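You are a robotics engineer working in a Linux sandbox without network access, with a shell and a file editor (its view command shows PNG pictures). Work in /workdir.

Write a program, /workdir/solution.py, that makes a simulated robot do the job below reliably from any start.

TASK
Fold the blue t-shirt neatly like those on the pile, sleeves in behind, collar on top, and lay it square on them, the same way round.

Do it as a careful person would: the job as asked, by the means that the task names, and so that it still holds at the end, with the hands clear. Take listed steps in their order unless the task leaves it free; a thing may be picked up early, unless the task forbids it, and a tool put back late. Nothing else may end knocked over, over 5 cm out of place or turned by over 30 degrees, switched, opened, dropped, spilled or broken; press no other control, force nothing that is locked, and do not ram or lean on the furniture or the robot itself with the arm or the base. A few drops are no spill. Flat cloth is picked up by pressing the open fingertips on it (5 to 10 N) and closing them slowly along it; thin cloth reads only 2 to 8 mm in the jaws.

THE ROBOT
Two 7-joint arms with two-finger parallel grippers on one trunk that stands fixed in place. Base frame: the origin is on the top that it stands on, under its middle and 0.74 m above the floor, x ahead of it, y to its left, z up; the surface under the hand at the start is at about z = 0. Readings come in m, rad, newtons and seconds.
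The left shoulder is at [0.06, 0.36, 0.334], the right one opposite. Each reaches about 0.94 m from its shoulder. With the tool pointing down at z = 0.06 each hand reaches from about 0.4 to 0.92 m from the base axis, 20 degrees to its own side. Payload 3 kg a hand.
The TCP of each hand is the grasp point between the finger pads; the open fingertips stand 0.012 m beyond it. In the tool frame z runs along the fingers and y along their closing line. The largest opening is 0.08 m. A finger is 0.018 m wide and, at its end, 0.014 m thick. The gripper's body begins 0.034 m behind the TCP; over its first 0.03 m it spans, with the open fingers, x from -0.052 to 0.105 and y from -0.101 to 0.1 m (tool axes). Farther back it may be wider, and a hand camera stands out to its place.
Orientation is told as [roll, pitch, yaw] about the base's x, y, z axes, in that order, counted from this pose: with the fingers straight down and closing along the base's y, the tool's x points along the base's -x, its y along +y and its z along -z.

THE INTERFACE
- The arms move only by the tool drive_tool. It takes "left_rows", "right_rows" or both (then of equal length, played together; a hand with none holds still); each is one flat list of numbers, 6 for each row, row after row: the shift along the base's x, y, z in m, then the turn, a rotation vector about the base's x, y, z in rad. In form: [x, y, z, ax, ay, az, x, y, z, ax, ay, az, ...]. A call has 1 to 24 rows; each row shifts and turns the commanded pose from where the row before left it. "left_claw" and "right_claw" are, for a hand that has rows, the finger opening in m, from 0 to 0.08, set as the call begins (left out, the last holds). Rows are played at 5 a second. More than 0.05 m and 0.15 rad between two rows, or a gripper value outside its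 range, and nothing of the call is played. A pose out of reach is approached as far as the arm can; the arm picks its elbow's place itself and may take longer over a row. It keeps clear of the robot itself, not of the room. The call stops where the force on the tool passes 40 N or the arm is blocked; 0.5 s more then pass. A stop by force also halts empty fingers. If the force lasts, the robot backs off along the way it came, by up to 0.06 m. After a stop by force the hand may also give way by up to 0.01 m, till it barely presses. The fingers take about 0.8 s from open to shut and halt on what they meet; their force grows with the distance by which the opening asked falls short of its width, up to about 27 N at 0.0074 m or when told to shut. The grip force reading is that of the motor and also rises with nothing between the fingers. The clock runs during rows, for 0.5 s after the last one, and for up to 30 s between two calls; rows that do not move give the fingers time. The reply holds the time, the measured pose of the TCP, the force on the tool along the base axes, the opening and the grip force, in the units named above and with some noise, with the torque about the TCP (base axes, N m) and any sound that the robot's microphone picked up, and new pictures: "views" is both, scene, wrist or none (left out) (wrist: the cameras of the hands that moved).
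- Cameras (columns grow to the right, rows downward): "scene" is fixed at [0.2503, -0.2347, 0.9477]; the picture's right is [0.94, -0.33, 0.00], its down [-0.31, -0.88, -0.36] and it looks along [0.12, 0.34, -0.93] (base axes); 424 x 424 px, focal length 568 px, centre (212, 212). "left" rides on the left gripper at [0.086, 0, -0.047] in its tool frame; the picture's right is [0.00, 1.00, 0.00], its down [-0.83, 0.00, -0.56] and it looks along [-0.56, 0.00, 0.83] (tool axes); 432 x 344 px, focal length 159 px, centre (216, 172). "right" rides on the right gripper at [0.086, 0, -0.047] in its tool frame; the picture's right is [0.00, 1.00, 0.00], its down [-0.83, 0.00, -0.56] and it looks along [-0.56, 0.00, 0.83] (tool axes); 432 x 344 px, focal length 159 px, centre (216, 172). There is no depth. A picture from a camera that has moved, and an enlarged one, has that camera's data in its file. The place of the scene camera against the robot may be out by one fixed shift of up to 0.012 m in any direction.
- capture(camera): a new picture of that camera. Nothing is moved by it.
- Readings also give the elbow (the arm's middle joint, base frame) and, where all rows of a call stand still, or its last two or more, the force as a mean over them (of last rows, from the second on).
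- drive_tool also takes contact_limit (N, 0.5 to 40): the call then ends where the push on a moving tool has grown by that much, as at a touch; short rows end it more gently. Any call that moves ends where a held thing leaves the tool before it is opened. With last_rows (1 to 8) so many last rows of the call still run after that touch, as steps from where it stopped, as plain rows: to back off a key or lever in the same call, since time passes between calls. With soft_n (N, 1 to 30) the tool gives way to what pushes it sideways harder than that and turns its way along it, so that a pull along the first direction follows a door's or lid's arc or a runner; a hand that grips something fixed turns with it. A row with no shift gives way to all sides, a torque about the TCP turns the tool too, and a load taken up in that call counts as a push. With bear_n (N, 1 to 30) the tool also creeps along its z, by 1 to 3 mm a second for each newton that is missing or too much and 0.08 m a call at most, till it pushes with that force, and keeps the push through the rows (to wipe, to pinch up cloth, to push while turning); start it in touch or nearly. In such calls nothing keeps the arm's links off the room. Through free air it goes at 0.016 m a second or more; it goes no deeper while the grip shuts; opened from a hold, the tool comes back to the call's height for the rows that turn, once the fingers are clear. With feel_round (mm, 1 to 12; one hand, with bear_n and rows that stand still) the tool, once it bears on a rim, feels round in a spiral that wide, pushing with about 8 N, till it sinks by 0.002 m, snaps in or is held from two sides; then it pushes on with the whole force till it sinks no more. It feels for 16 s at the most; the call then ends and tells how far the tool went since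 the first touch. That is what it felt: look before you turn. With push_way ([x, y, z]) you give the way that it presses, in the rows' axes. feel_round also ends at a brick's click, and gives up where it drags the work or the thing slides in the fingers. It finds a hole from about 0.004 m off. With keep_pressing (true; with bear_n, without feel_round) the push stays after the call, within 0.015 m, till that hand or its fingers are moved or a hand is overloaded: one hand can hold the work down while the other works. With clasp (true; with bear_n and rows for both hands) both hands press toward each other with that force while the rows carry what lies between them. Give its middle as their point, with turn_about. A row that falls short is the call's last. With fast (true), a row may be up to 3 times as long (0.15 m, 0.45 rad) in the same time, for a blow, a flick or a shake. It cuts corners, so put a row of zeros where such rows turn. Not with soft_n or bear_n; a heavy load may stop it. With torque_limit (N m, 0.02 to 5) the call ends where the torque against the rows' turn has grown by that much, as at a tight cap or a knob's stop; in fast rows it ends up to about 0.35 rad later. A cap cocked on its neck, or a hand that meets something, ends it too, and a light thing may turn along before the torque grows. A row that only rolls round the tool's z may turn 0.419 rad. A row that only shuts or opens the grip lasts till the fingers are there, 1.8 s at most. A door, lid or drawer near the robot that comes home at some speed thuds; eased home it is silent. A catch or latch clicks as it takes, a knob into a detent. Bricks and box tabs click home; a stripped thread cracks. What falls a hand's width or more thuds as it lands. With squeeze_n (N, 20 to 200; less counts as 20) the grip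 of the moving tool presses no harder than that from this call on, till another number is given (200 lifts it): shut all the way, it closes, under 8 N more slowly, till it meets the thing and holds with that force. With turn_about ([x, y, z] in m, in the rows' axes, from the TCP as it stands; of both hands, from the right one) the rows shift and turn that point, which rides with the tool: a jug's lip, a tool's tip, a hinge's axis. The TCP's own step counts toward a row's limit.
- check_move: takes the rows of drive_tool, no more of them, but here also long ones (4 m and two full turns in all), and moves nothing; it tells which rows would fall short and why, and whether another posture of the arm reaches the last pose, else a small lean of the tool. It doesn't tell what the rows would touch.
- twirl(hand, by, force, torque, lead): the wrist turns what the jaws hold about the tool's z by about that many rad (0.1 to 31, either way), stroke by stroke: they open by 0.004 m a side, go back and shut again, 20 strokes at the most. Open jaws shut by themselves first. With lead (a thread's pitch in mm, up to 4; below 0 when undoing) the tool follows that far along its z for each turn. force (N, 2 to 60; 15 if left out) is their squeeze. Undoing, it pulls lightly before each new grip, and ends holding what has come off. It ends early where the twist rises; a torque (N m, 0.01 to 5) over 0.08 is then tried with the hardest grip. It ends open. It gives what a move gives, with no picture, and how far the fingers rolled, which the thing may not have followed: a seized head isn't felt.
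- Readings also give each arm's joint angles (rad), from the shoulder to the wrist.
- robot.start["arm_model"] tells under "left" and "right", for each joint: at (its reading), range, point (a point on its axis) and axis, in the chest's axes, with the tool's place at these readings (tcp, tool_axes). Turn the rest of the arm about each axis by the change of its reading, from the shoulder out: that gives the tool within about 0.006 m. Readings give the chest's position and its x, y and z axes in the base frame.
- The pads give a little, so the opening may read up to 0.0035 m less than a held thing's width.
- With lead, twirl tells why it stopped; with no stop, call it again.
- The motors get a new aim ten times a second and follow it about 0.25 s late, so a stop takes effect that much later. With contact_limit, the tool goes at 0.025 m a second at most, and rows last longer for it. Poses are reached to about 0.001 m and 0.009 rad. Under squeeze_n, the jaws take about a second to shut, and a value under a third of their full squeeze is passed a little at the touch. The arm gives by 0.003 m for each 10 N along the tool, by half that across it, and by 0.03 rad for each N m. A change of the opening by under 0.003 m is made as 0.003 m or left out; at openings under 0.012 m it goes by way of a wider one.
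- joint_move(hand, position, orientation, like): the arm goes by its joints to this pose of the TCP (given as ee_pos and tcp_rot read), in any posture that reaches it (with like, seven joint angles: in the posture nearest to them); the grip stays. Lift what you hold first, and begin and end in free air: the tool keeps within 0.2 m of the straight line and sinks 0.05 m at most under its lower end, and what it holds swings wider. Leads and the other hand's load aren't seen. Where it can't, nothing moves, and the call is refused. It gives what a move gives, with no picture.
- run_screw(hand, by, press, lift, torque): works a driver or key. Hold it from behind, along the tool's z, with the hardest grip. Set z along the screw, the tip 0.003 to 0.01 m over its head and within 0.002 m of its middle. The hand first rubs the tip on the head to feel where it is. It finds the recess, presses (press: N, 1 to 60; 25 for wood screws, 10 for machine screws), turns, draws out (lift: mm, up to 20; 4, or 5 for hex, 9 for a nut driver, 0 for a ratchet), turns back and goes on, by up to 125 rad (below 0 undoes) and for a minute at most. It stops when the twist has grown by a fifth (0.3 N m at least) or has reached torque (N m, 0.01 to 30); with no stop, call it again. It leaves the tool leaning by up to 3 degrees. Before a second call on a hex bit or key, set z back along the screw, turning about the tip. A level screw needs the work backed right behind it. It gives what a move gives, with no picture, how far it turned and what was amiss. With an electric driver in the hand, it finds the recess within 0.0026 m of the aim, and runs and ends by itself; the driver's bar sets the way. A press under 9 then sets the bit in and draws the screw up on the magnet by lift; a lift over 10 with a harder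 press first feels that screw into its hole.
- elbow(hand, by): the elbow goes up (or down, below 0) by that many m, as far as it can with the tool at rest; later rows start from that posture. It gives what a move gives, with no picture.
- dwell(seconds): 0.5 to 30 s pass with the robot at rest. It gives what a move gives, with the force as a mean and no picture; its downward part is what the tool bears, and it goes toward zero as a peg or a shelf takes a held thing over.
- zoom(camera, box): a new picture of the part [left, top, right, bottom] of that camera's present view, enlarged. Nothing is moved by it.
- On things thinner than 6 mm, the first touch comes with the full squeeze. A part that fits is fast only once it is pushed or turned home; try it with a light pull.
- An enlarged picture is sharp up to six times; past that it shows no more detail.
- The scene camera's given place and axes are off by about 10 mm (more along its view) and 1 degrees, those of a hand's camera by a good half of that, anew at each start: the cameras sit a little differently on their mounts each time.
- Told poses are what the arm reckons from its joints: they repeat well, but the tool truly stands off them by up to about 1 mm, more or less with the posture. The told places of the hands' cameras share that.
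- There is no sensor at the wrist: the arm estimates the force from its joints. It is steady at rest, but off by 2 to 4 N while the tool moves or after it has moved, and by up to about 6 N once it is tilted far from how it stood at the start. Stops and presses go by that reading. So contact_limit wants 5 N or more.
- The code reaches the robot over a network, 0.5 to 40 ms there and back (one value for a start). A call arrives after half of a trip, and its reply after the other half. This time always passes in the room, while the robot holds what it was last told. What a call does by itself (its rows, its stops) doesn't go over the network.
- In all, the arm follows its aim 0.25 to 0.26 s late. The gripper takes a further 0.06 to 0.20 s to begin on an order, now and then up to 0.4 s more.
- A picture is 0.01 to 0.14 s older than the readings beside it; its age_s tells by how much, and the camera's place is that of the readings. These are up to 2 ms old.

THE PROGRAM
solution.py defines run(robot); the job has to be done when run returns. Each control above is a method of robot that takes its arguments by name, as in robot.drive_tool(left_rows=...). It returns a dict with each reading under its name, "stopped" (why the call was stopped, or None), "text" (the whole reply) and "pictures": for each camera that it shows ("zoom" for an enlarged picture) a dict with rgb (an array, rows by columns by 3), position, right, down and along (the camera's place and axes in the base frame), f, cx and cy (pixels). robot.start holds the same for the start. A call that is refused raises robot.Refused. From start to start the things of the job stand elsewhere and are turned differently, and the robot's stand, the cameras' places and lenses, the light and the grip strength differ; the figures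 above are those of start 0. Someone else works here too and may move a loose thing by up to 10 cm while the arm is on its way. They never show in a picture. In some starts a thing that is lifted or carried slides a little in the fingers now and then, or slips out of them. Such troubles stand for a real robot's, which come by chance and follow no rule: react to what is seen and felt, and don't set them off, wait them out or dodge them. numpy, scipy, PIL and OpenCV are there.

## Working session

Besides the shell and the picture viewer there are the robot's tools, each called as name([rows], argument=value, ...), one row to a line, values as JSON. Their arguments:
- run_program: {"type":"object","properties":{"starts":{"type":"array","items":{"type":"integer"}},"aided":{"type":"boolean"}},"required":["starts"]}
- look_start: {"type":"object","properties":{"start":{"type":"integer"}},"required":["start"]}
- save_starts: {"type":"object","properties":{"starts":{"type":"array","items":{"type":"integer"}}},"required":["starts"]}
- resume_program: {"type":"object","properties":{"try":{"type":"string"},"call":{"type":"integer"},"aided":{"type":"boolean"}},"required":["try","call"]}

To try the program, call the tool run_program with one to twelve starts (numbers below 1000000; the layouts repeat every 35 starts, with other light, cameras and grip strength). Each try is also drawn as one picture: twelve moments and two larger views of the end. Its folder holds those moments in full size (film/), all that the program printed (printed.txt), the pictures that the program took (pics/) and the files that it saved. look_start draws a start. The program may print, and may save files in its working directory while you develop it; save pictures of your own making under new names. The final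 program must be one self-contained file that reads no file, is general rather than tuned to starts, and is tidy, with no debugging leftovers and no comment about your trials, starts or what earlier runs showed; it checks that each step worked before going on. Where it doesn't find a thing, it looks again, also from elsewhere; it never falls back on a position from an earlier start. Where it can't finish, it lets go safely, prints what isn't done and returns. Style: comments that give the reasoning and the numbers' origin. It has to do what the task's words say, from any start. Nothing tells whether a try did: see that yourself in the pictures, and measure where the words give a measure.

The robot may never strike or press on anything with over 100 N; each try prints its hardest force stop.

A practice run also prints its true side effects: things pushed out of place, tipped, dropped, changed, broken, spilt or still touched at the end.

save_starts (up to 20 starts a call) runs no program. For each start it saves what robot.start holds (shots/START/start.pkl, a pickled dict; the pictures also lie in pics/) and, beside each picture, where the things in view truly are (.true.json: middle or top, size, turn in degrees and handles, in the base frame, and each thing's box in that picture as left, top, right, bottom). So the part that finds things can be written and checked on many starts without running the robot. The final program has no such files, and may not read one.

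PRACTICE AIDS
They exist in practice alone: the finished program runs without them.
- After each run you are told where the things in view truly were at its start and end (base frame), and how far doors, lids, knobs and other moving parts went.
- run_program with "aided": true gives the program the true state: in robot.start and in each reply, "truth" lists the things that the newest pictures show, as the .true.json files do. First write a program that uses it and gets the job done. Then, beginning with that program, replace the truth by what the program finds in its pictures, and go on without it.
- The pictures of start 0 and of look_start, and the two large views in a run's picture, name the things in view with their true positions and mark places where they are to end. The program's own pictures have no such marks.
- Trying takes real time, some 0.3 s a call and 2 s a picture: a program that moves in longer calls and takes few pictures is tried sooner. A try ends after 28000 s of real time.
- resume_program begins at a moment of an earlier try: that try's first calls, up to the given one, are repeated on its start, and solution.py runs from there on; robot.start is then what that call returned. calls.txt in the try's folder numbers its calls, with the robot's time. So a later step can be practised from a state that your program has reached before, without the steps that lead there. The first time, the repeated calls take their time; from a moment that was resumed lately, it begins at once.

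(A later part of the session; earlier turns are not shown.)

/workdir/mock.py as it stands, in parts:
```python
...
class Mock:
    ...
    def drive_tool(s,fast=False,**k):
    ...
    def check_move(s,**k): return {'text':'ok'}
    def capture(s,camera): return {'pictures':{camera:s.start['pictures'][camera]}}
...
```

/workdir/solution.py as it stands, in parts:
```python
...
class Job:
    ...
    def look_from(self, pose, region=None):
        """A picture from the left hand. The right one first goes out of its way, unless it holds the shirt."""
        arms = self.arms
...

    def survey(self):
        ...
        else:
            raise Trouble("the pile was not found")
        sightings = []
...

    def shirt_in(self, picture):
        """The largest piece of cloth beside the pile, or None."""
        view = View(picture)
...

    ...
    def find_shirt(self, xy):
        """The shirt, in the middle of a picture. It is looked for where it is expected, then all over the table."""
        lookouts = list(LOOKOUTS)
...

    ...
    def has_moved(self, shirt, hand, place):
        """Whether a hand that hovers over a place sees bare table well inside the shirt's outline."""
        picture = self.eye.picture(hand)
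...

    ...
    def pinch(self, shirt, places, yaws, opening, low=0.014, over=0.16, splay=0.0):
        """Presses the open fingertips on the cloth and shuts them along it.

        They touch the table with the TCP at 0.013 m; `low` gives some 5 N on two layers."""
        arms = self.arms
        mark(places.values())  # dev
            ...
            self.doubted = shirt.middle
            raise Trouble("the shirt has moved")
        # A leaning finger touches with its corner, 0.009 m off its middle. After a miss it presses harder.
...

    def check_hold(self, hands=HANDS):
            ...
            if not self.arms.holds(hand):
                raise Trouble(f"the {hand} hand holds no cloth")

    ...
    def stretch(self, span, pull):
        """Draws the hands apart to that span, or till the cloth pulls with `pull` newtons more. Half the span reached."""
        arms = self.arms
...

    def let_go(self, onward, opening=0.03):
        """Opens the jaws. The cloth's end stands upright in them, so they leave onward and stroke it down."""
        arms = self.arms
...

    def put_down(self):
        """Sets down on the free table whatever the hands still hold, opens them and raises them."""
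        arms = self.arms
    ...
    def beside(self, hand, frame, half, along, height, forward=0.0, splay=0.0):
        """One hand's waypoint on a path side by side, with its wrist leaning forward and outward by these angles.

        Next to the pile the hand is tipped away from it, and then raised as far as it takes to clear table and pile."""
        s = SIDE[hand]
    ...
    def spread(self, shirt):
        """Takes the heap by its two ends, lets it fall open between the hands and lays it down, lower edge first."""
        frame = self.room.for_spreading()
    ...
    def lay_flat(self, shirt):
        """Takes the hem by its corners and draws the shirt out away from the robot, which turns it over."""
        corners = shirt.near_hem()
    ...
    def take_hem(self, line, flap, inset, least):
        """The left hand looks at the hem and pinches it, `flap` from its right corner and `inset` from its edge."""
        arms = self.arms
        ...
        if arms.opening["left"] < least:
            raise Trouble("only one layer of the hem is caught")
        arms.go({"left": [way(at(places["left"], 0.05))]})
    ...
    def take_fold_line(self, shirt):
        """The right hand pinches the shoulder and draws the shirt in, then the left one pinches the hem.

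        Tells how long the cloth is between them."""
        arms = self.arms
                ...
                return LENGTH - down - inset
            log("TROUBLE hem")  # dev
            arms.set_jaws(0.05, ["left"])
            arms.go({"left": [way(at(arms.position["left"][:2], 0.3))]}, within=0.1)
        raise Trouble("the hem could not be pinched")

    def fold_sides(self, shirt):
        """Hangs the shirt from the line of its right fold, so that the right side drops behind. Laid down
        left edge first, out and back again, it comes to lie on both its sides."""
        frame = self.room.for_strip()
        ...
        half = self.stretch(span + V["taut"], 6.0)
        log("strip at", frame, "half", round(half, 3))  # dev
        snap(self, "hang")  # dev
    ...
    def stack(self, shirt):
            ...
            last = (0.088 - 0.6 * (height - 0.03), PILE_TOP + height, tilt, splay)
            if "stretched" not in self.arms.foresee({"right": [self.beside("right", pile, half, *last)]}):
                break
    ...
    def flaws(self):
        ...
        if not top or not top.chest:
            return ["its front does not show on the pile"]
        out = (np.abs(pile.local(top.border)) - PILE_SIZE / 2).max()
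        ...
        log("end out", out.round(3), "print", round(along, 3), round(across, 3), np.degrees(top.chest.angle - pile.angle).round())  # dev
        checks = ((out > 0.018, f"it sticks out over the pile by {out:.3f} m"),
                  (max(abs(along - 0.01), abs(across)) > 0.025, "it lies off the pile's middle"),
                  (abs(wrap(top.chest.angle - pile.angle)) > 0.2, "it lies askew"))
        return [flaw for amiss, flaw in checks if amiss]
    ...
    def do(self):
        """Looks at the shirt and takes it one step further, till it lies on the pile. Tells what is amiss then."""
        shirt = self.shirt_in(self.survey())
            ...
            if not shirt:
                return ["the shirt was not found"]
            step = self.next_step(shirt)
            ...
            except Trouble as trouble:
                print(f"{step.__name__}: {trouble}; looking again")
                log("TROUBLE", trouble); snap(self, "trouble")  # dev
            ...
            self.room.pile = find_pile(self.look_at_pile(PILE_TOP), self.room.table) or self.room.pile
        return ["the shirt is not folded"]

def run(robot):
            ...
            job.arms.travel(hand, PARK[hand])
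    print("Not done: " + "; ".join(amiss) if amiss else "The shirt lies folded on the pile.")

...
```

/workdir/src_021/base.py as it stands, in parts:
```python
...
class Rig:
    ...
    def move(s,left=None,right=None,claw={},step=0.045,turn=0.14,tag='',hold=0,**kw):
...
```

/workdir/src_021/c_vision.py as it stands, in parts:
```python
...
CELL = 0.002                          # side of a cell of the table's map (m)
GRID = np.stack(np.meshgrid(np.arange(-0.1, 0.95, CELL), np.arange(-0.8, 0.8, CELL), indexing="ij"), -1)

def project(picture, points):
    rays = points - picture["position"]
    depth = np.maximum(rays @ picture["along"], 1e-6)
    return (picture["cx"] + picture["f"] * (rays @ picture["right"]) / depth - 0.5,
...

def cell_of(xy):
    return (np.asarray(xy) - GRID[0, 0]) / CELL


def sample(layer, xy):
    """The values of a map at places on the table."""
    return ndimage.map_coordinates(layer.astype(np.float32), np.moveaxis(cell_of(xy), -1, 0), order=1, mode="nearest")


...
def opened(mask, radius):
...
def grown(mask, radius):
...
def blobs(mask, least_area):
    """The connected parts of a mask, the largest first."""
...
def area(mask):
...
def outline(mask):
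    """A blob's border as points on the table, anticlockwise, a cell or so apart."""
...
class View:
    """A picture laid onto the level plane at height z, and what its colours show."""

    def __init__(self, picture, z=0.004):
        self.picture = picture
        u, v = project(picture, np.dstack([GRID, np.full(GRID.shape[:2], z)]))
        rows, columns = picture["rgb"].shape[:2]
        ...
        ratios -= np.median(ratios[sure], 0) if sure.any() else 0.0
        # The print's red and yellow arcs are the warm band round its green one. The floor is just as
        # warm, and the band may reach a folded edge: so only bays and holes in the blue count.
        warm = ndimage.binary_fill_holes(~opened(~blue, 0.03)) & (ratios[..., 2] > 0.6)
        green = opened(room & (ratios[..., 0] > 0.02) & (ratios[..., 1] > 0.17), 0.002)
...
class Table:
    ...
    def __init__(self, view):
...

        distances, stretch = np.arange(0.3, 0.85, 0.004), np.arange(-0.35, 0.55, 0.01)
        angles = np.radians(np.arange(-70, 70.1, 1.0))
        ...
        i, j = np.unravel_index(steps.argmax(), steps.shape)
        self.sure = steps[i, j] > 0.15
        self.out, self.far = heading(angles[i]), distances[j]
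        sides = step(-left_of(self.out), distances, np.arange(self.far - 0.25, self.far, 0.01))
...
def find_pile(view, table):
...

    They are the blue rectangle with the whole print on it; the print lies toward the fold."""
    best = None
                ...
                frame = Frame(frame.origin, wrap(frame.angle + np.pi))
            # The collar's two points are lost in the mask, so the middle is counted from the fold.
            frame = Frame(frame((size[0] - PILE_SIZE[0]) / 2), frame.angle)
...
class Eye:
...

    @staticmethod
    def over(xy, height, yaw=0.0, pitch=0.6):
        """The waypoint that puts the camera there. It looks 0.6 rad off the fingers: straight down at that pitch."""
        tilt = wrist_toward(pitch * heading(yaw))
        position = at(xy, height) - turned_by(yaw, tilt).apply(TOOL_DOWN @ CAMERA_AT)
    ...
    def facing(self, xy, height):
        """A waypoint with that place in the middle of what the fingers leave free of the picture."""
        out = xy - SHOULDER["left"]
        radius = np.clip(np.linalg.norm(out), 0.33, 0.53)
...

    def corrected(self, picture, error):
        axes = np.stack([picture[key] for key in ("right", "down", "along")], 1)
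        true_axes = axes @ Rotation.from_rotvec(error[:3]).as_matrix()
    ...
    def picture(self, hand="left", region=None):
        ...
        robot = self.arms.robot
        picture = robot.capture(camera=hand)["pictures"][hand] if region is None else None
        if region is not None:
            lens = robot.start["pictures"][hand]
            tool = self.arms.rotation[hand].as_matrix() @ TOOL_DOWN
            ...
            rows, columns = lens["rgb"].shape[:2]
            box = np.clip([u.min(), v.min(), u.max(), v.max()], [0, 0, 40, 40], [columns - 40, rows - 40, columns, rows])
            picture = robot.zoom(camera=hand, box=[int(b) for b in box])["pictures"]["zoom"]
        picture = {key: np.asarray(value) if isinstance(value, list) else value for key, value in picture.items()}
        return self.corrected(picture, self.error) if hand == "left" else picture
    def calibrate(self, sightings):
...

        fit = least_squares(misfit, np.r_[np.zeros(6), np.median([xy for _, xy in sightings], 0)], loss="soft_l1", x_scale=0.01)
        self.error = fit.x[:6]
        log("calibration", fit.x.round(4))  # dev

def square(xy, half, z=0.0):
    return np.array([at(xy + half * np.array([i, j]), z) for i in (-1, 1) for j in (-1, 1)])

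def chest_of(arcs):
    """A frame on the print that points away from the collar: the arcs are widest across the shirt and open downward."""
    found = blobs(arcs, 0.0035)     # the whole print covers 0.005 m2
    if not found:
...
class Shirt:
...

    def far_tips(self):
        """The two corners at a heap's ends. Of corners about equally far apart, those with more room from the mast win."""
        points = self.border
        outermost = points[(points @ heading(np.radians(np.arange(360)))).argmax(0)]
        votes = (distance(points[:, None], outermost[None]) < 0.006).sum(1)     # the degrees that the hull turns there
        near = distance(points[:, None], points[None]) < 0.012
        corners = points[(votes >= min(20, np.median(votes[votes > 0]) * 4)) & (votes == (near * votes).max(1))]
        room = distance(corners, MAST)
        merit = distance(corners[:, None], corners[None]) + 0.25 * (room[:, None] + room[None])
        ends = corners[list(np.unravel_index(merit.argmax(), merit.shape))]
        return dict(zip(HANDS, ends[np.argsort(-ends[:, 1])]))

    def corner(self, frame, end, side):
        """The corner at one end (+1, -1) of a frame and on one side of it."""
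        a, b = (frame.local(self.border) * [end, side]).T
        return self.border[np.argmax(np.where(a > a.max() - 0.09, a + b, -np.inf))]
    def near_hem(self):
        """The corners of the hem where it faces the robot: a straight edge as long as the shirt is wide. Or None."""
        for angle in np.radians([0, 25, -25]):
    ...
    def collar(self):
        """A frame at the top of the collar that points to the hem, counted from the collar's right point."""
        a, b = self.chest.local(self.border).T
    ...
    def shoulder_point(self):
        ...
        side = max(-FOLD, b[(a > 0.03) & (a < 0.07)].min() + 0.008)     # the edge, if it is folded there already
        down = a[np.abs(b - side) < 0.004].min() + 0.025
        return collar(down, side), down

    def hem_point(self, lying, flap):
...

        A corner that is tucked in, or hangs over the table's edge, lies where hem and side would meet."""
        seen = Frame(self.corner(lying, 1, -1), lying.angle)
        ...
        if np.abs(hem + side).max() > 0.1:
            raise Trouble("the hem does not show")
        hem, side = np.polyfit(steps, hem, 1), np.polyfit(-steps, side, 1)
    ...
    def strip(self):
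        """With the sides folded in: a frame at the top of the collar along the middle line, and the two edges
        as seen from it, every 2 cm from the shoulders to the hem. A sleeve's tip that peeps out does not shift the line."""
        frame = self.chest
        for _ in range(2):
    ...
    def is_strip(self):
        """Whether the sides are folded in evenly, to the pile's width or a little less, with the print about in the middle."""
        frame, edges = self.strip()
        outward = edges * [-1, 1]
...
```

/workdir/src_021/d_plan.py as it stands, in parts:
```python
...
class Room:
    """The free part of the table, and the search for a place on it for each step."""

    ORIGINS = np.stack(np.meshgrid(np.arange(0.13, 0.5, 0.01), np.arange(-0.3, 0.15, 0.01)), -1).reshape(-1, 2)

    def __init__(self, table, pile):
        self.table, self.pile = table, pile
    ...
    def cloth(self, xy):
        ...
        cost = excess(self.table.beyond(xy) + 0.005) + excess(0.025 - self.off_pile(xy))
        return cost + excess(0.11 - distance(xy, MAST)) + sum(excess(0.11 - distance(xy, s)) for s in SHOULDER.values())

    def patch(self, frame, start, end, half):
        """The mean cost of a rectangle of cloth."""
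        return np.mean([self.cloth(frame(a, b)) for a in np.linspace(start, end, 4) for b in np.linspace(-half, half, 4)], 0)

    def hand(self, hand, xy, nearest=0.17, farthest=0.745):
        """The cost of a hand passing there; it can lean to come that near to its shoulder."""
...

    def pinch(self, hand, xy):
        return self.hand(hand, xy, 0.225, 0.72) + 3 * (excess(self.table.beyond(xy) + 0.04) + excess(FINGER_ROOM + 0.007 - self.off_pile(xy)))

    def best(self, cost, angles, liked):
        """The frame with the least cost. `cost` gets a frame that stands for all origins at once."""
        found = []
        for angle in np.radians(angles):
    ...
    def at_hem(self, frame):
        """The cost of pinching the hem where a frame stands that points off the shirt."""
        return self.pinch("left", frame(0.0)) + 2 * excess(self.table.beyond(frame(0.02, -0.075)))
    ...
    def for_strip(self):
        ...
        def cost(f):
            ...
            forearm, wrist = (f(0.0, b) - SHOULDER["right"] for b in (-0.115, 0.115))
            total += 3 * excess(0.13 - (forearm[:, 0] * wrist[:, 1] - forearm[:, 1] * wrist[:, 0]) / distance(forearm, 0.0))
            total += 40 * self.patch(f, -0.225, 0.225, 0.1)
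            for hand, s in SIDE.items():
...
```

View /tmp/a.png

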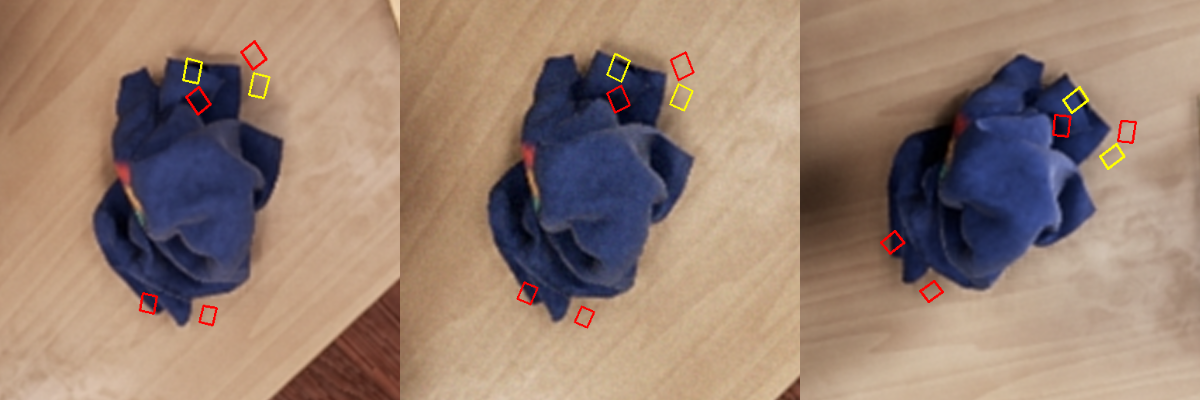

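```bash
cd /workdir; cat > src/a_head.py <<'E'
"""Folds a crumpled t-shirt and lays it on the pile of folded ones.

Gravity makes every fold: the shirt hangs between the two hands and is laid down again. There are four steps.

1. spread      The heap is lifted by its two ends, the sleeves, and laid down so that the hem lies open.
2. lay_flat    It is lifted by the hem's corners and drawn out, face up, with the collar toward the robot.
3. fold_sides  It is hung from one side's fold line and laid down onto both its sides, sleeves and all.
4. stack       That strip is hung from its middle and laid onto the pile, with the collar's half on top.

A picture before each step decides which one is due, so a step that did not work is done again.
Lengths are in m, angles in rad and forces in N; places are in the robot's base frame.
"""
from collections import Counter
from contextlib import suppress

import cv2
import numpy as np
from scipy import ndimage
from scipy.optimize import least_squares
from scipy.spatial.transform import Rotation

HANDS = ("left", "right")
SIDE = {"left": 1.0, "right": -1.0}
OTHER = {"left": "right", "right": "left"}
UP = np.array([0.0, 0.0, 1.0])
QUARTER = np.pi / 2

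# The robot, from its description.
SHOULDER = {"left": np.array([0.06, 0.36]), "right": np.array([0.06, -0.36])}
MAST = np.array([0.01, 0.0])                 # foot of the camera mast between the arms
CAMERA_AT = np.array([0.086, 0.0, -0.047])   # a hand's camera and its axes, in the tool's frame
CAMERA_AXES = np.array([[0.0, 1.0, 0.0], [-0.827, 0.0, -0.562], [-0.562, 0.0, 0.827]]).T
TOOL_DOWN = np.diag([-1.0, 1.0, -1.0])       # the tool's axes at roll = pitch = yaw = 0

# This make of shirt, lying flat and lying folded.
LENGTH = 0.435                        # from the top of the collar to the hem
HALF_WIDTH = 0.157                    # of its body; the sleeves reach out to 0.24
HALF_COLLAR = 0.0535                  # the collar's two points, from the middle line
PILE_SIZE = np.array([0.229, 0.189])  # a folded shirt, along and across
PILE_TOP = 0.048                      # two folded shirts on their board
FOLD = 0.083                          # the side folds, from the middle line; their rounded edges add the rest


class Trouble(Exception):
    """A step did not come out as meant."""


class Stopped(Trouble):
    """The robot ended a move by itself."""


# ---------------------------------------------------------------- geometry

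def unit(v):
    return v / max(np.linalg.norm(v), 1e-9)


def heading(angle):
    return np.array([np.cos(angle), np.sin(angle)])


def bearing(v):
    return np.arctan2(v[1], v[0])


def left_of(v):
    return np.array([-v[1], v[0]])


def distance(xy, place):
    return np.linalg.norm(xy - place, axis=-1)


def wrap(angle):
    return (angle + np.pi) % (2 * np.pi) - np.pi


def at(xy, z):
    return np.array([xy[0], xy[1], z])


def square(xy, half, z=0.0):
    return np.array([at(xy + half * np.array([i, j]), z) for i in (-1, 1) for j in (-1, 1)])


class Frame:
    """A place and a direction on the table; frame(a, b) lies a along it and b to its left."""

    def __init__(self, origin, angle):
        self.origin, self.angle = np.asarray(origin, float), float(angle)
        self.along = heading(angle)
        self.across = left_of(self.along)

    def __call__(self, a, b=0.0):
        return self.origin + np.multiply.outer(a, self.along) + np.multiply.outer(b, self.across)

    def local(self, xy):
        return (np.asarray(xy)[..., :2] - self.origin) @ np.stack([self.along, self.across], 1)


E
cat > src/b_arms.py <<'E'
# ---------------------------------------------------------------- arms

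def way(position, yaw=None, tilt=None):
    """A waypoint: the TCP's place, its yaw and its tilt (a level rotation vector). What is left out stays as it was."""
    return np.r_[position, np.nan if yaw is None else yaw, (np.nan, np.nan) if tilt is None else tilt]


def wrist_toward(direction):
    """The tilt that brings the wrist this way (a level vector, as long as the angle)."""
    return left_of(direction)


def leaned(hand, position, tilt, margin):
    """The tilt with as much lean added as keeps the place in reach.

    The wrist is 0.21 m from the TCP and works from 0.21 to 0.69 m off its shoulder. So it gives way outward
    close to a shoulder or to the mast, and stays behind at full stretch. At the table's height the tool stays
    as upright as it can, so that both fingers touch."""
    z = position[2]
    wrist = position[:2] - 0.2 * left_of(tilt)
    radius = distance(wrist, SHOULDER[hand])
    nearest = np.interp(z, [0.02, 0.045, 0.25, 0.35], [0.215, 0.32, 0.33, 0.31]) + margin
    farthest = 0.06 + np.sqrt(0.695 ** 2 - min(abs(z - 0.124), 0.6) ** 2) - margin
    lean = (max(nearest - radius, 0) - max(radius - farthest, 0)) * unit(wrist - SHOULDER[hand])
    for post, gap in ((MAST, np.interp(z, [0.03, 0.13], [0.12, 0.21])), (SHOULDER[OTHER[hand]], 0.24 + margin)):
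        lean += max(gap - distance(wrist, post), 0) * unit(wrist - post)
    tilt = tilt + left_of(lean) / 0.205
    return tilt * 1.2 / max(np.linalg.norm(tilt), 1.2)


def lean_together(pair):
    """Where two hands are close, they share the lean that one of them needs: toward the other one, which must
    give way, and forward or back, or the cloth between them would be twisted."""
    line = unit(pair["left"][:2] - pair["right"][:2])
    share = np.interp(distance(pair["left"][:2], pair["right"][:2]), [0.25, 0.29], [1.0, 0.0])
    needs = {hand: leaned(hand, point[:3], point[4:], 0.0) - point[4:] for hand, point in pair.items()}
    forward = max((need @ line for need in needs.values()), key=abs)
    for hand, point in pair.items():
        outward = SIDE[hand] * wrist_toward(line)
        pushed = max(needs[OTHER[hand]] @ outward - max(needs[hand] @ outward, 0), 0)
        point[4:] += share * (pushed * outward + (forward - needs[hand] @ line) * line)


def level_jaws(hand, place, yaw, tilt):
    """The tilt for a pinch. What lean the reach asks for is made about the closing line, so that both fingers touch."""
    lean = leaned(hand, at(place, 0.014), tilt, 0.005) - tilt
    closing = left_of(heading(yaw))
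    if abs(lean @ closing) > 0.3 * np.linalg.norm(lean):
        return tilt + closing * np.clip(lean @ lean / (lean @ closing), -0.45, 0.45)
    return tilt


def turned_by(yaw, tilt):
    return Rotation.from_rotvec(np.r_[tilt, 0.0]) * Rotation.from_rotvec(yaw * UP)


def orientation(hand, waypoint, margin=0.0):
    return turned_by(waypoint[3], leaned(hand, waypoint[:3], waypoint[4:], margin))


def underside(hand, waypoint):
    """Points of the gripper body's lower face, and the shut fingertips, at a waypoint."""
    face = [[x, y, -0.034] for x in np.linspace(-0.052, 0.105, 6) for y in np.linspace(-0.1, 0.1, 7)]
    return waypoint[:3] + orientation(hand, waypoint).apply(np.array(face + [[0.0, 0.0, 0.016]]) @ TOOL_DOWN)


def wrist_yaw(hand, xy, yaw):
    """The same yaw, give or take whole turns, nearest to the middle of the last joint's range."""
    middle = bearing(xy - SHOULDER[hand]) - SIDE[hand] * np.pi / 4
    return middle + wrap(yaw - middle)


def yaws_for(places):
    """Yaws that turn the hands' cameras away from each other; the jaws then close across the pair."""
    pair = bearing(places["left"] - places["right"])
    return {hand: wrist_yaw(hand, places[hand], pair + np.pi * (hand == "left")) for hand in HANDS}


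class Arms:
    """Moves through waypoints, and the readings after the last move."""

    def __init__(self, robot):
        self.robot = robot
        self.yaw = {hand: robot.start[hand + "_tcp_rot"][2] for hand in HANDS}     # counted on past half a turn
        self.tilt = {hand: np.zeros(2) for hand in HANDS}                          # as asked, without the lean
        self.read(robot.start)

    def read(self, reply):
        self.position = {hand: np.array(reply[hand + "_ee_pos"]) for hand in HANDS}
        self.rotation = {hand: Rotation.from_euler("xyz", reply[hand + "_tcp_rot"]) for hand in HANDS}
        self.force = {hand: np.array(reply[hand + "_ft_force"]) for hand in HANDS}
        self.opening = {hand: reply[hand + "_opening"] for hand in HANDS}
        for hand in HANDS:
            _, _, z, w = self.rotation[hand].as_quat()
            self.yaw[hand] += wrap(2 * np.arctan2(z, w) - self.yaw[hand])

    def holds(self, hand):
        """Empty jaws read 0; a single layer of this cloth reads about a millimetre."""
        return 0.0006 < self.opening[hand] < 0.015

    def span(self):
        """The level line from the right hand to the left one."""
        return (self.position["left"] - self.position["right"])[:2]

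    def half_span(self):
        return np.linalg.norm(self.span()) / 2

    def pull(self):
        """The tension of the cloth between the hands, as the mean of both arms' estimates."""
        return (self.force["right"] - self.force["left"])[:2] @ unit(self.span()) / 2

    def stations(self, paths, step):
        """The waypoints with as many between them as it takes rows; the hands pass theirs together."""
        found = {hand: [way(self.position[hand], self.yaw[hand], self.tilt[hand])] for hand in paths}
        for k in range(max(map(len, paths.values()))):
            last = {hand: found[hand][-1] for hand in paths}
            goal = {hand: path[min(k, len(path) - 1)] for hand, path in paths.items()}
            goal = {hand: np.where(np.isnan(goal[hand]), last[hand], goal[hand]) for hand in paths}
            count = max(max(distance(goal[hand][:3], last[hand][:3]) / step,
                            distance(goal[hand][3:], last[hand][3:]) / min(6 * step, 0.33)) for hand in paths)
            for hand in paths:
                found[hand] += list(np.linspace(last[hand], goal[hand], max(int(np.ceil(count - 0.01)), 1) + 1)[1:])
        self.tilt.update({hand: found[hand][-1][4:].copy() for hand in paths})
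        found = {hand: np.array(found[hand][1:]) for hand in paths}
        if len(paths) == 2:
            for pair in zip(found["left"], found["right"]):
                lean_together(dict(zip(HANDS, pair)))
        return found

    def rows(self, hand, stations, margin):
        """The rows from the hand's pose through these stations, within a fast row's 0.15 m and 0.45 rad."""
        position, rotation = self.position[hand], self.rotation[hand]
        rows = []
        for station in stations:
            shift = station[:3] - position
            turn = (orientation(hand, station, margin) * rotation.inv()).as_rotvec()
            shift *= 0.149 / max(np.linalg.norm(shift), 0.149)
            turn *= 0.44 / max(np.linalg.norm(turn), 0.44)
            rows.append(np.r_[shift, turn])
            position, rotation = position + shift, Rotation.from_rotvec(turn) * rotation
        return np.array(rows)

    def drive(self, rows, claw=None, **order):
        """One call. It is a fast one only where a row passes the plain limits, 0.05 m and 0.15 rad."""
        order.update({hand + "_rows": rows[hand].ravel().tolist() for hand in rows})
        if claw is not None:
            order.update({hand + "_claw": claw for hand in rows})
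        if any((np.linalg.norm(part.reshape(-1, 2, 3), axis=2) > [0.0499, 0.149]).any() for part in rows.values()):
            order["fast"] = True
        reply = self.robot.drive_tool(**order)
        self.read(reply)
        log_move(self, reply)  # dev
        if reply["stopped"]:
            raise Stopped(reply["stopped"])

    def set_jaws(self, opening, hands=HANDS):
        self.drive({hand: np.zeros((1, 6)) for hand in hands}, opening)

    def go(self, paths, step=0.045, claw=None, within=0.008, slack=0.0, **order):
        """Moves the hands through their waypoints, by `step` a row at the most and in calls of 24 rows.

        A call ends at a row that falls short. The move then goes on from there with more lean; where that
        does not help, a station that is missed by less than `slack` is passed over."""
        ahead = self.stations(paths, step)
        margin = 0.0
        while len(next(iter(ahead.values()))):
            self.drive({hand: self.rows(hand, ahead[hand][:24], margin) for hand in paths}, claw, **order)
            off = np.max([distance(ahead[hand][:24, :3], self.position[hand]) for hand in paths], 0)
            if off[-1] <= within:
                done = len(off)
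            elif margin < 0.05:
                done, margin = off.argmin(), margin + 0.025
            elif off.min() < slack:
                done = off.argmin() + 1
            else:
                raise Trouble(f"a hand fell short by {off.min():.3f} m")
            ahead = {hand: ahead[hand][done:] for hand in paths}

    def travel(self, hand, waypoint):
        """Takes an empty hand through free air, opens it and leaves the arm in its plain posture, elbow up.

        Rows alone would let the first and third joints wind up against each other till one is at its end."""
        out = bearing(waypoint[:2] - SHOULDER[hand])
        plain = [-SIDE[hand] * out, -0.2, 0.0, 2.1, 0.0, 1.5, SIDE[hand] * (waypoint[3] - out)]
        with suppress(self.robot.Refused):
            reply = self.robot.joint_move(hand=hand, position=waypoint[:3].tolist(), like=[float(j) for j in plain],
                                          orientation=orientation(hand, waypoint).as_euler("xyz").tolist())
            self.yaw[hand], self.tilt[hand] = waypoint[3], waypoint[4:]
            self.read(reply)
            log("joint_move", hand); log_move(self, reply)  # dev
        self.go({hand: [waypoint]}, step=0.08, claw=0.08, within=0.1)

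    def foresee(self, paths):
        """What the robot says about going through these waypoints. Nothing moves."""
        rows = {}
        for hand, path in paths.items():
            shifts = np.diff([self.position[hand]] + [point[:3] for point in path], axis=0)
            rotations = [self.rotation[hand]] + [orientation(hand, point) for point in path]
            turns = [(after * before.inv()).as_rotvec() for before, after in zip(rotations, rotations[1:])]
            rows[hand + "_rows"] = np.c_[shifts, turns].ravel().tolist()
        return self.robot.check_move(**rows)["text"]


E
cat > e_tmp.py <<'E'
from sub import *
between(C,"def square(","def chest_of","")
sub(C,"        self.sure = steps[i, j] > 0.15\n","")
sub(C,'''def project(picture, points):
''','''def project(picture, points):
    """The pixels (columns, rows) at which a picture shows these points."""
''')
sub(C,'''def cell_of(xy):
    return (np.asarray(xy) - GRID[0, 0]) / CELL


''','')
sub(C,'''    return ndimage.map_coordinates(layer.astype(np.float32), np.moveaxis(cell_of(xy), -1, 0), order=1, mode="nearest")
''','''    cells = np.moveaxis((xy - GRID[0, 0]) / CELL, -1, 0)
    return ndimage.map_coordinates(layer.astype(np.float32), cells, order=1, mode="nearest")
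''')
sub(C,'''"""A picture laid onto the level plane at height z, and what its colours show."""

    def __init__(self, picture, z=0.004):
        self.picture = picture
''','''"""A picture laid onto the level plane at height z, and what its colours show: cloth, print and bare wood."""

    def __init__(self, picture, z=0.004):
''')
sub(C,'''        # The print's red and yellow arcs are the warm band round its green one. The floor is just as
        # warm, and the band may reach a folded edge: so only bays and holes in the blue count.
''','''        # The print's red and yellow arcs are the warm band, 0.03 m wide, round its green one. The floor is
        # just as warm, and the band may reach a folded edge: so only bays and holes in the blue count.
''')
sub(C,'''        distances, stretch = np.arange(0.3, 0.85, 0.004)''','''        # All lines within reach are tried for the far edge; the right one is square to it, or out of sight.
        distances, stretch = np.arange(0.3, 0.85, 0.004)''')
sub(C,'''    They are the blue rectangle with the whole print on it; the print lies toward the fold."""''',
'''    They are the blue rectangle of a folded shirt's size with the print on it; the print lies toward the fold."""''')
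sub(C,'''            # The collar's two points are lost in the mask,''','''            # The collar's two thin points are lost in the mask,''')
between(C,'''        """The waypoint that puts the camera there.''','''        tilt = wrist_toward(pitch''','''        """The waypoint that puts the camera there. It looks 0.6 rad off the fingers: at that pitch, straight down."""
''')
between(C,'''        """A waypoint with that place in the middle''','''        out = xy - SHOULDER''','''        """A waypoint within easy reach that has the place in the middle of what the fingers leave of the picture."""
''')
between(C,'''    def corrected(self''','''        axes = np.stack([picture[key]''','''    @staticmethod
    def corrected(picture, error):
''')
between(C,'''        picture = robot.capture(camera=hand)''','''            lens = robot.start''','''        if region is None:
            picture = robot.capture(camera=hand)["pictures"][hand]
        else:
''')
between(C,'''            box = np.clip(''','''            picture = robot.zoom''','''            box = np.clip([u.min(), v.min(), u.max(), v.max()],
                          [0, 0, 40, 40], [columns - 40, rows - 40, columns, rows])
''')
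between(C,'''        fit = least_squares(''','''        self.error = fit''','''        guess = np.r_[np.zeros(6), np.median([xy for _, xy in sightings], 0)]
        fit = least_squares(misfit, guess, loss="soft_l1", x_scale=0.01)
''')
sub(C,'''    """A frame on the print that points away from the collar: the arcs are widest across the shirt and open downward."""
''','''    """A frame on the print that points to the hem, or None: the arcs are widest across the shirt and open downward."""
''')
between(C,'''    def far_tips(self):''','''    def corner(self''','''    def far_tips(self):
        """The two corners at a heap's ends. Of pairs about equally far apart, that farther from the mast wins."""
        points = self.border
        outermost = points[(points @ heading(np.radians(np.arange(360)))).argmax(0)]
        turn = (distance(points[:, None], outermost[None]) < 0.006).sum(1)     # the degrees that the hull turns there
        near = distance(points[:, None], points[None]) < 0.012
        corners = points[(turn >= min(20, np.median(turn[turn > 0]) * 4)) & (turn == (near * turn).max(1))]
        if len(corners) < 2:
            corners = outermost
        room = distance(corners, MAST)
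        merit = distance(corners[:, None], corners[None]) + 0.25 * (room[:, None] + room[None])
        ends = corners[list(np.unravel_index(merit.argmax(), merit.shape))]
        return dict(zip(HANDS, ends[np.argsort(-ends[:, 1])]))

''')
sub(C,'''        """The corners of the hem where it faces the robot: a straight edge as long as the shirt is wide. Or None."""''',
'''        """The hem's corners where it faces the robot, or None: a straight edge nearly as long as the shirt is wide."""''')
sub(C,'''        """A frame at the top of the collar that points to the hem, counted from the collar's right point."""''',
'''        """A frame at the top of the collar that points to the hem.

        It is counted from the collar's right point; where the two points do not show, from the print."""''')
sub(C,'''        down = a[np.abs(b - side) < 0.004].min() + 0.025
''','''        down = a[np.abs(b - side) < 0.004].min() + 0.025                # both fingers well on the sloping shoulder
''')
between(C,'''        """With the sides folded in: a frame''','''        frame = self.chest''','''        """With the sides folded in: a frame at the top of the collar along the middle line, and the two edges
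        as seen from it, every 2 cm. A sleeve's tip that peeps out does not shift the line."""
''')
between(C,'''        """Whether the sides are folded in evenly''','''        frame, edges = self.strip()''','''        """Whether the sides are folded in, to the pile's width or a little less, with the print about in the middle."""
''')
# plan
sub(D,'''    """The free part of the table, and the search for a place on it for each step."""
''','''    """The free part of the table, and the search for a place on it for each step.

    The table has barely room for the shirt beside the pile, so each place is the best compromise: the cost adds up
    how far cloth and hands would overstep their limits at the points that the step passes."""
''')
sub(D,'''        return cost + excess(0.11 - distance(xy, MAST)) + sum(excess(0.11 - distance(xy, s)) for s in SHOULDER.values())
''','''        return cost + sum(excess(0.11 - distance(xy, foot)) for foot in (MAST, *SHOULDER.values()))
''')
between(D,'''        return np.mean([self.cloth''','''    def hand(''','''        points = [frame(a, b) for a in np.linspace(start, end, 4) for b in np.linspace(-half, half, 4)]
        return np.mean([self.cloth(xy) for xy in points], 0)

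''')
between(D,'''    def pinch(self, hand, xy):''','''    def best(''','''    def pinch(self, hand, xy):
        """The cost of a pinch there: the tool is upright, so it reaches less far, and the fingers need bare table."""
        footing = excess(self.table.beyond(xy) + 0.04) + excess(FINGER_ROOM + 0.007 - self.off_pile(xy))
        return self.hand(hand, xy, 0.225, 0.72) + 3 * footing

''')
sub(D,'''        """The frame with the least cost. `cost` gets a frame that stands for all origins at once."""''',
'''        """The least cost and its frame (angles in degrees). `cost` gets a frame that stands for all origins at once."""''')
sub(D,'''        """The cost of pinching the hem where a frame stands that points off the shirt."""''',
'''        """The cost of pinching the hem where a frame stands that points off the shirt; its corner is to show too."""''')
sub(D,'''            total += 3 * excess(0.13 - (forearm[:, 0] * wrist[:, 1] - forearm[:, 1] * wrist[:, 0]) / distance(forearm, 0.0))
''','''            aside = (forearm[:, 0] * wrist[:, 1] - forearm[:, 1] * wrist[:, 0]) / distance(forearm, 0.0)
            total += 3 * excess(0.13 - aside)
''')
s=open(D).read().rstrip('\n')+'\n\n\n'; open(D,'w').write(s)
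s=open(C).read().rstrip('\n')+'\n\n\n'; open(C,'w').write(s)
E
python3 e_tmp.py
cat > src/e_job.py <<'E'
# ---------------------------------------------------------------- the job

PARK = {"left": way([0.45, 0.3, 0.4], -1.0, (0.0, 0.0)), "right": way([0.4, -0.55, 0.38], 0.3, (0.0, 0.0))}
LOOKOUTS = np.array([(0.5, 0.05), (0.45, 0.3), (0.45, -0.15)])     # from 0.6 m up, these see all that is in reach
# Further views of the pile (place, height, yaw). Yaws far apart tell the camera's error from the pile's place,
# and heights far apart tell its turn from its shift.
SIGHTINGS = (((0.38, 0.2), 0.5, -2.8), ((0.45, 0.3), 0.5, -1.4), ((0.55, 0.3), 0.32, 0.0), ((0.55, 0.4), 0.52, 0.0))
ROUNDS = 10                           # looks at the shirt, each with one step after it; four do when all goes well


class Job:
    def __init__(self, robot):
        self.robot = robot
        self.arms = Arms(robot)
        self.eye = Eye(self.arms)
        self.room = None
        self.misses = 0               # pinches in a row that caught nothing
        self.doubted = np.inf         # where the shirt lay when it last seemed to have moved
        self.done = Counter()         # how often each step was carried through

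    # ------------------------------------------------------------ looking

    def look_from(self, pose, region=None):
        """A picture from the left hand. The right one first goes out of its way, unless it holds the shirt."""
        arms = self.arms
        if not arms.holds("right") and distance(arms.position["right"], PARK["right"][:3]) > 0.02:
            arms.travel("right", PARK["right"])
        arms.travel("left", pose)
        return self.eye.picture(region=region)

    def survey(self):
        """Finds the table and the pile, and measures the camera's error on the pile's print. Returns the overview."""
        for lookout in LOOKOUTS:
            overview = self.look_from(self.eye.over(lookout, 0.6))
            pile = find_pile(View(overview, PILE_TOP), Table(View(overview)))
            if pile:
                break
        else:
            raise Trouble("the pile was not found")
        sightings = []
        for xy, height, yaw in ((lookout, 0.6, 0.0), *SIGHTINGS):
            # The fingers would cover a print that lies ahead of the camera, so the hand pitches with it.
            ahead = np.arctan2((pile.origin - xy) @ heading(yaw), height - PILE_TOP)
            pose = self.eye.over(xy, height, yaw, 0.6 - np.clip(ahead + 0.12, 0.0, 0.4))
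            picture = self.look_from(pose, square(pile.origin, 0.17, PILE_TOP))
            found = blobs(View(picture, PILE_TOP).arcs & (np.abs(pile.local(GRID)) < 0.09).all(-1), 0.0045)
            if found and area(found[0]) < 0.006:      # the whole print, 0.0052 m2, and nothing else
                sightings.append((picture, GRID[found[0]].mean(0)))
        if len(sightings) >= 3:
            self.eye.calibrate(sightings)
        overview, picture = (self.eye.corrected(p, self.eye.error) for p in (overview, picture))
        table = Table(View(overview))
        self.room = Room(table, find_pile(View(picture, PILE_TOP), table) or pile)
        log("pile", pile, self.room.pile, "table", table.far, np.degrees(bearing(table.out)), len(sightings))  # dev
        return overview

    def shirt_in(self, picture):
        """The largest piece of cloth beside the pile, or None."""
        room, camera = self.room, picture["position"]
        above = camera[:2] + (GRID - camera[:2]) * (1 - PILE_TOP / camera[2])     # the pile hides the table behind it
        free = (np.minimum(room.off_pile(GRID), room.off_pile(above)) > 0.012) & (room.table.beyond(GRID) < 0.04)
        view = View(picture)
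        found = blobs(opened(view.cloth & free, 0.003), 0.01)
        return Shirt(view, found[0]) if found else None

    def look_at(self, xy, half=0.31, height=0.52):
        picture = self.look_from(self.eye.facing(xy, height), square(xy, half))
        keep("look", picture)  # dev
        return self.shirt_in(picture)

    def find_shirt(self, xy):
        """The shirt, in the middle of a picture. It is looked for where it is expected, then all over the table."""
        lookouts = list(LOOKOUTS)
        for _ in range(3):
            shirt = None if xy is None else self.look_at(xy)
            if shirt and distance(shirt.middle, xy) < 0.08:
                break
            while lookouts and not shirt:
                shirt = self.shirt_in(self.look_from(self.eye.over(lookouts.pop(0), 0.6)))
            if not shirt:
                break
            xy = shirt.middle
        return shirt

    def look_at_pile(self, z):
        middle = self.room.pile.origin
        picture = self.look_from(self.eye.facing(middle, 0.52), square(middle, 0.27, z))
        keep("pile" if z == PILE_TOP else "end", picture)  # dev
        return View(picture, z)

    def has_moved(self, shirt, hand, place):
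        """Whether a hand that hovers over a place sees bare table well inside the shirt's outline."""
        picture = self.eye.picture(hand)
        keep("over" + hand[0], picture)  # dev
        plain = ~grown(~shirt.mask | shirt.arcs, 0.02)
        return area(View(picture).bare & plain & (distance(GRID, place) < 0.06)) > 0.002

    # ------------------------------------------------------------ handling

    def check_hold(self, hands=HANDS):
        for hand in hands:
            if not self.arms.holds(hand):
                raise Trouble(f"the {hand} hand holds no cloth")

    def pinch(self, shirt, places, yaws, opening, low=0.014, over=0.16, splay=0.0):
        """Presses the open fingertips on the cloth and shuts them along it.

        They touch the table with the TCP at 0.013 m, so `low` gives some 5 N on two layers. The hands come down
        straight from the height `over`, and in ever shorter rows, as the arm stops late."""
        arms = self.arms
        mark(places.values())  # dev
        out, aside = {h: np.zeros(2) for h in places}, 0.0
        if len(places) == 2:          # hands that end close together come in from their own sides
            line = places["left"] - places["right"]
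            out, aside = {h: SIDE[h] * unit(line) for h in HANDS}, max(0.17 - np.linalg.norm(line) / 2, 0.0)
        tilts = {h: level_jaws(h, places[h], yaws[h], wrist_toward(splay * out[h])) for h in places}
        arms.go({h: [way(at(places[h] + aside * out[h], 0.3), yaws[h], tilts[h]),
                     way(at(places[h], over)), way(at(places[h], 0.07))] for h in places}, step=0.09, claw=opening)
        if distance(shirt.middle, self.doubted) > 0.015 and any([self.has_moved(shirt, h, places[h]) for h in places]):
            self.doubted = shirt.middle
            raise Trouble("the shirt has moved")
        # A leaning finger touches with its corner, 0.009 m off its middle. After a miss it presses harder.
        lows = {h: low + 0.009 * np.linalg.norm(tilts[h]) - 0.0008 * min(self.misses, 2) for h in places}
        with suppress(Stopped):
            arms.go({h: [way(at(places[h], lows[h] + up)) for up in (0.022, 0.01, 0.005, 0.002, 0.0)] for h in places})
        for _ in range(3):            # a stop by force halts the fingers, and eases the push
            with suppress(Stopped):
                arms.set_jaws(0.0, places)
                break
        self.misses = 0 if all(map(arms.holds, places)) else self.misses + 1
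        self.check_hold(places)

    def lift(self, height, spread=0.0, shift=0.0):
        """Raises both hands, each by `spread` away from the other and both by `shift` along the table."""
        held, apart = self.arms.position, unit(self.arms.span())
        self.arms.go({h: [way(at(held[h][:2] + SIDE[h] * spread * apart + shift, height))] for h in HANDS})
        self.check_hold()

    def stretch(self, span, pull):
        """Draws the hands apart to that span, or till the cloth pulls with `pull` newtons more."""
        arms = self.arms
        more = at((span / 2 - arms.half_span()) * unit(arms.span()), 0.0)
        with suppress(Stopped):
            arms.go({h: [way(arms.position[h] + SIDE[h] * more)] for h in HANDS}, step=0.02, contact_limit=pull)
        self.check_hold()

    def beside(self, hand, frame, half, along, height, forward=0.0, splay=0.0):
        """One hand's waypoint on a path side by side, with its wrist leaning forward and outward by these angles.

        Next to the pile the hand is tipped away from it, and then raised till it clears table and pile by 0.012 m."""
        s = SIDE[hand]
        place = frame(along, s * half)
        away = unit(place - self.room.pile.origin) * (self.room.off_pile(place) > 0.03)
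        for tip in (0.0, 0.1, 0.2, 0.3):
            waypoint = way(at(place, height), wrist_yaw(hand, place, frame.angle - s * QUARTER),
                           wrist_toward(forward * frame.along + s * splay * frame.across + tip * away))
            points = underside(hand, waypoint)
            over_pile = self.room.off_pile(points) < 0.012
            if not (over_pile & (points[:, 2] < PILE_TOP + 0.012)).any():
                break
        waypoint[2] += max(np.max(0.012 + PILE_TOP * over_pile - points[:, 2]), 0.0)
        return waypoint

    def abreast(self, frame, half, profile, step=0.045):
        """The hands go side by side, `half` off the frame's line, through points (along, height[, forward, splay]).

        On the way to the first point they circle their common middle, so that they keep their distance."""
        arms = self.arms
        paths = {h: [self.beside(h, frame, half, *point) for point in profile] for h in HANDS}
        angle = frame.angle + wrap(bearing(arms.span()) - QUARTER - frame.angle)
        begin = np.r_[(arms.position["left"] + arms.position["right"]) / 2, angle, arms.half_span()]
        end = np.r_[frame(profile[0][0]), profile[0][1], frame.angle, half]
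        for h in HANDS:
            arc = []
            for part in np.linspace(0, 1, 2 + int(abs(frame.angle - angle) / 0.35))[1:-1]:
                x, y, z, turned, reach = begin + part * (end - begin)
                arc.append(self.beside(h, Frame((x, y), turned), reach, 0.0, z, *profile[0][2:]))
                arc[-1][3] = arms.yaw[h] + part * (paths[h][0][3] - arms.yaw[h])
            paths[h] = arc + paths[h]
        arms.go(paths, step, slack=0.04)
        self.check_hold()

    def let_go(self, onward, opening=0.03):
        """Opens the jaws. The cloth's end stands upright in them, so they leave onward and stroke it down."""
        arms = self.arms
        snap(self, "laid")  # dev
        arms.set_jaws(opening)
        snap(self, "open")  # dev
        with suppress(Trouble):
            arms.go({h: [way(arms.position[h] + at(onward, 0.008))] for h in HANDS}, within=0.05)
        apart = max(0.13 - arms.half_span(), 0.0) * unit(arms.span())
        arms.go({h: [way(arms.position[h] + 0.05 * UP), way(at(arms.position[h][:2] + SIDE[h] * apart, 0.25))]
                 for h in HANDS}, step=0.06, within=0.05)

    def put_down(self):
        """Sets down on the free table whatever the hands still hold, opens them and raises them."""
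        arms = self.arms
        held = [h for h in HANDS if arms.holds(h)]
        if held and max(arms.position[h][2] for h in held) > 0.06:
            middle = np.mean([arms.position[h][:2] for h in held], 0)
            frame = self.room.for_spreading()
            with suppress(Trouble):
                for hand in set(HANDS) - set(held):
                    arms.go({hand: [way(at(arms.position[hand], 0.3))]}, claw=0.08, within=0.1)
                    arms.travel(hand, PARK[hand])
                arms.go({h: [way(at(arms.position[h][:2] - middle + frame(a), z)) for a, z in ((0, 0.4), (0.14, 0.07))]
                         for h in held}, within=0.1)
        with suppress(Trouble):
            arms.set_jaws(0.04)
            arms.go({h: [way(at(arms.position[h][:2], max(arms.position[h][2], 0.25)))] for h in HANDS}, within=0.1)

    # ------------------------------------------------------------ the steps
    #
    # Each tells where it left the shirt. Cloth is laid the same way in all of them: once its lower edge touches,
    # the hands go on by as much as they come down, so that it is neither dragged nor heaped up.

    def spread(self, shirt):
        """Takes the heap by its two ends, lets it fall open between the hands and lays it down, lower edge first."""
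        arms = self.arms
        frame = self.room.for_spreading()
        tips = {h: self.room.clear(shirt.inside(tip, 0.023)) for h, tip in shirt.far_tips().items()}
        yaws = yaws_for(tips)
        yaws["left"] += 0.85          # this end is a broad corner: the jaws close along its diagonal
        self.pinch(shirt, tips, yaws, 0.048, low=0.0148, over=0.2)
        self.lift(0.22, 0.012, 0.3 * (frame(0.05) - (tips["left"] + tips["right"]) / 2))
        self.abreast(frame, max(arms.half_span(), 0.15), [(-0.02, 0.43)], step=0.05)
        self.stretch(0.44, 10.0)      # the sleeves' span, less what is in the jaws
        # The hem hangs 0.33 m below the sleeves. The shoulders tip over toward the robot and stay folded.
        self.abreast(frame, arms.half_span(), [(-0.075, 0.37), (-0.04, 0.29), (0.15, 0.115), (0.245, 0.03)], step=0.05)
        self.let_go(0.015 * frame.along, 0.035)
        return frame(0.14)

    def lay_flat(self, shirt):
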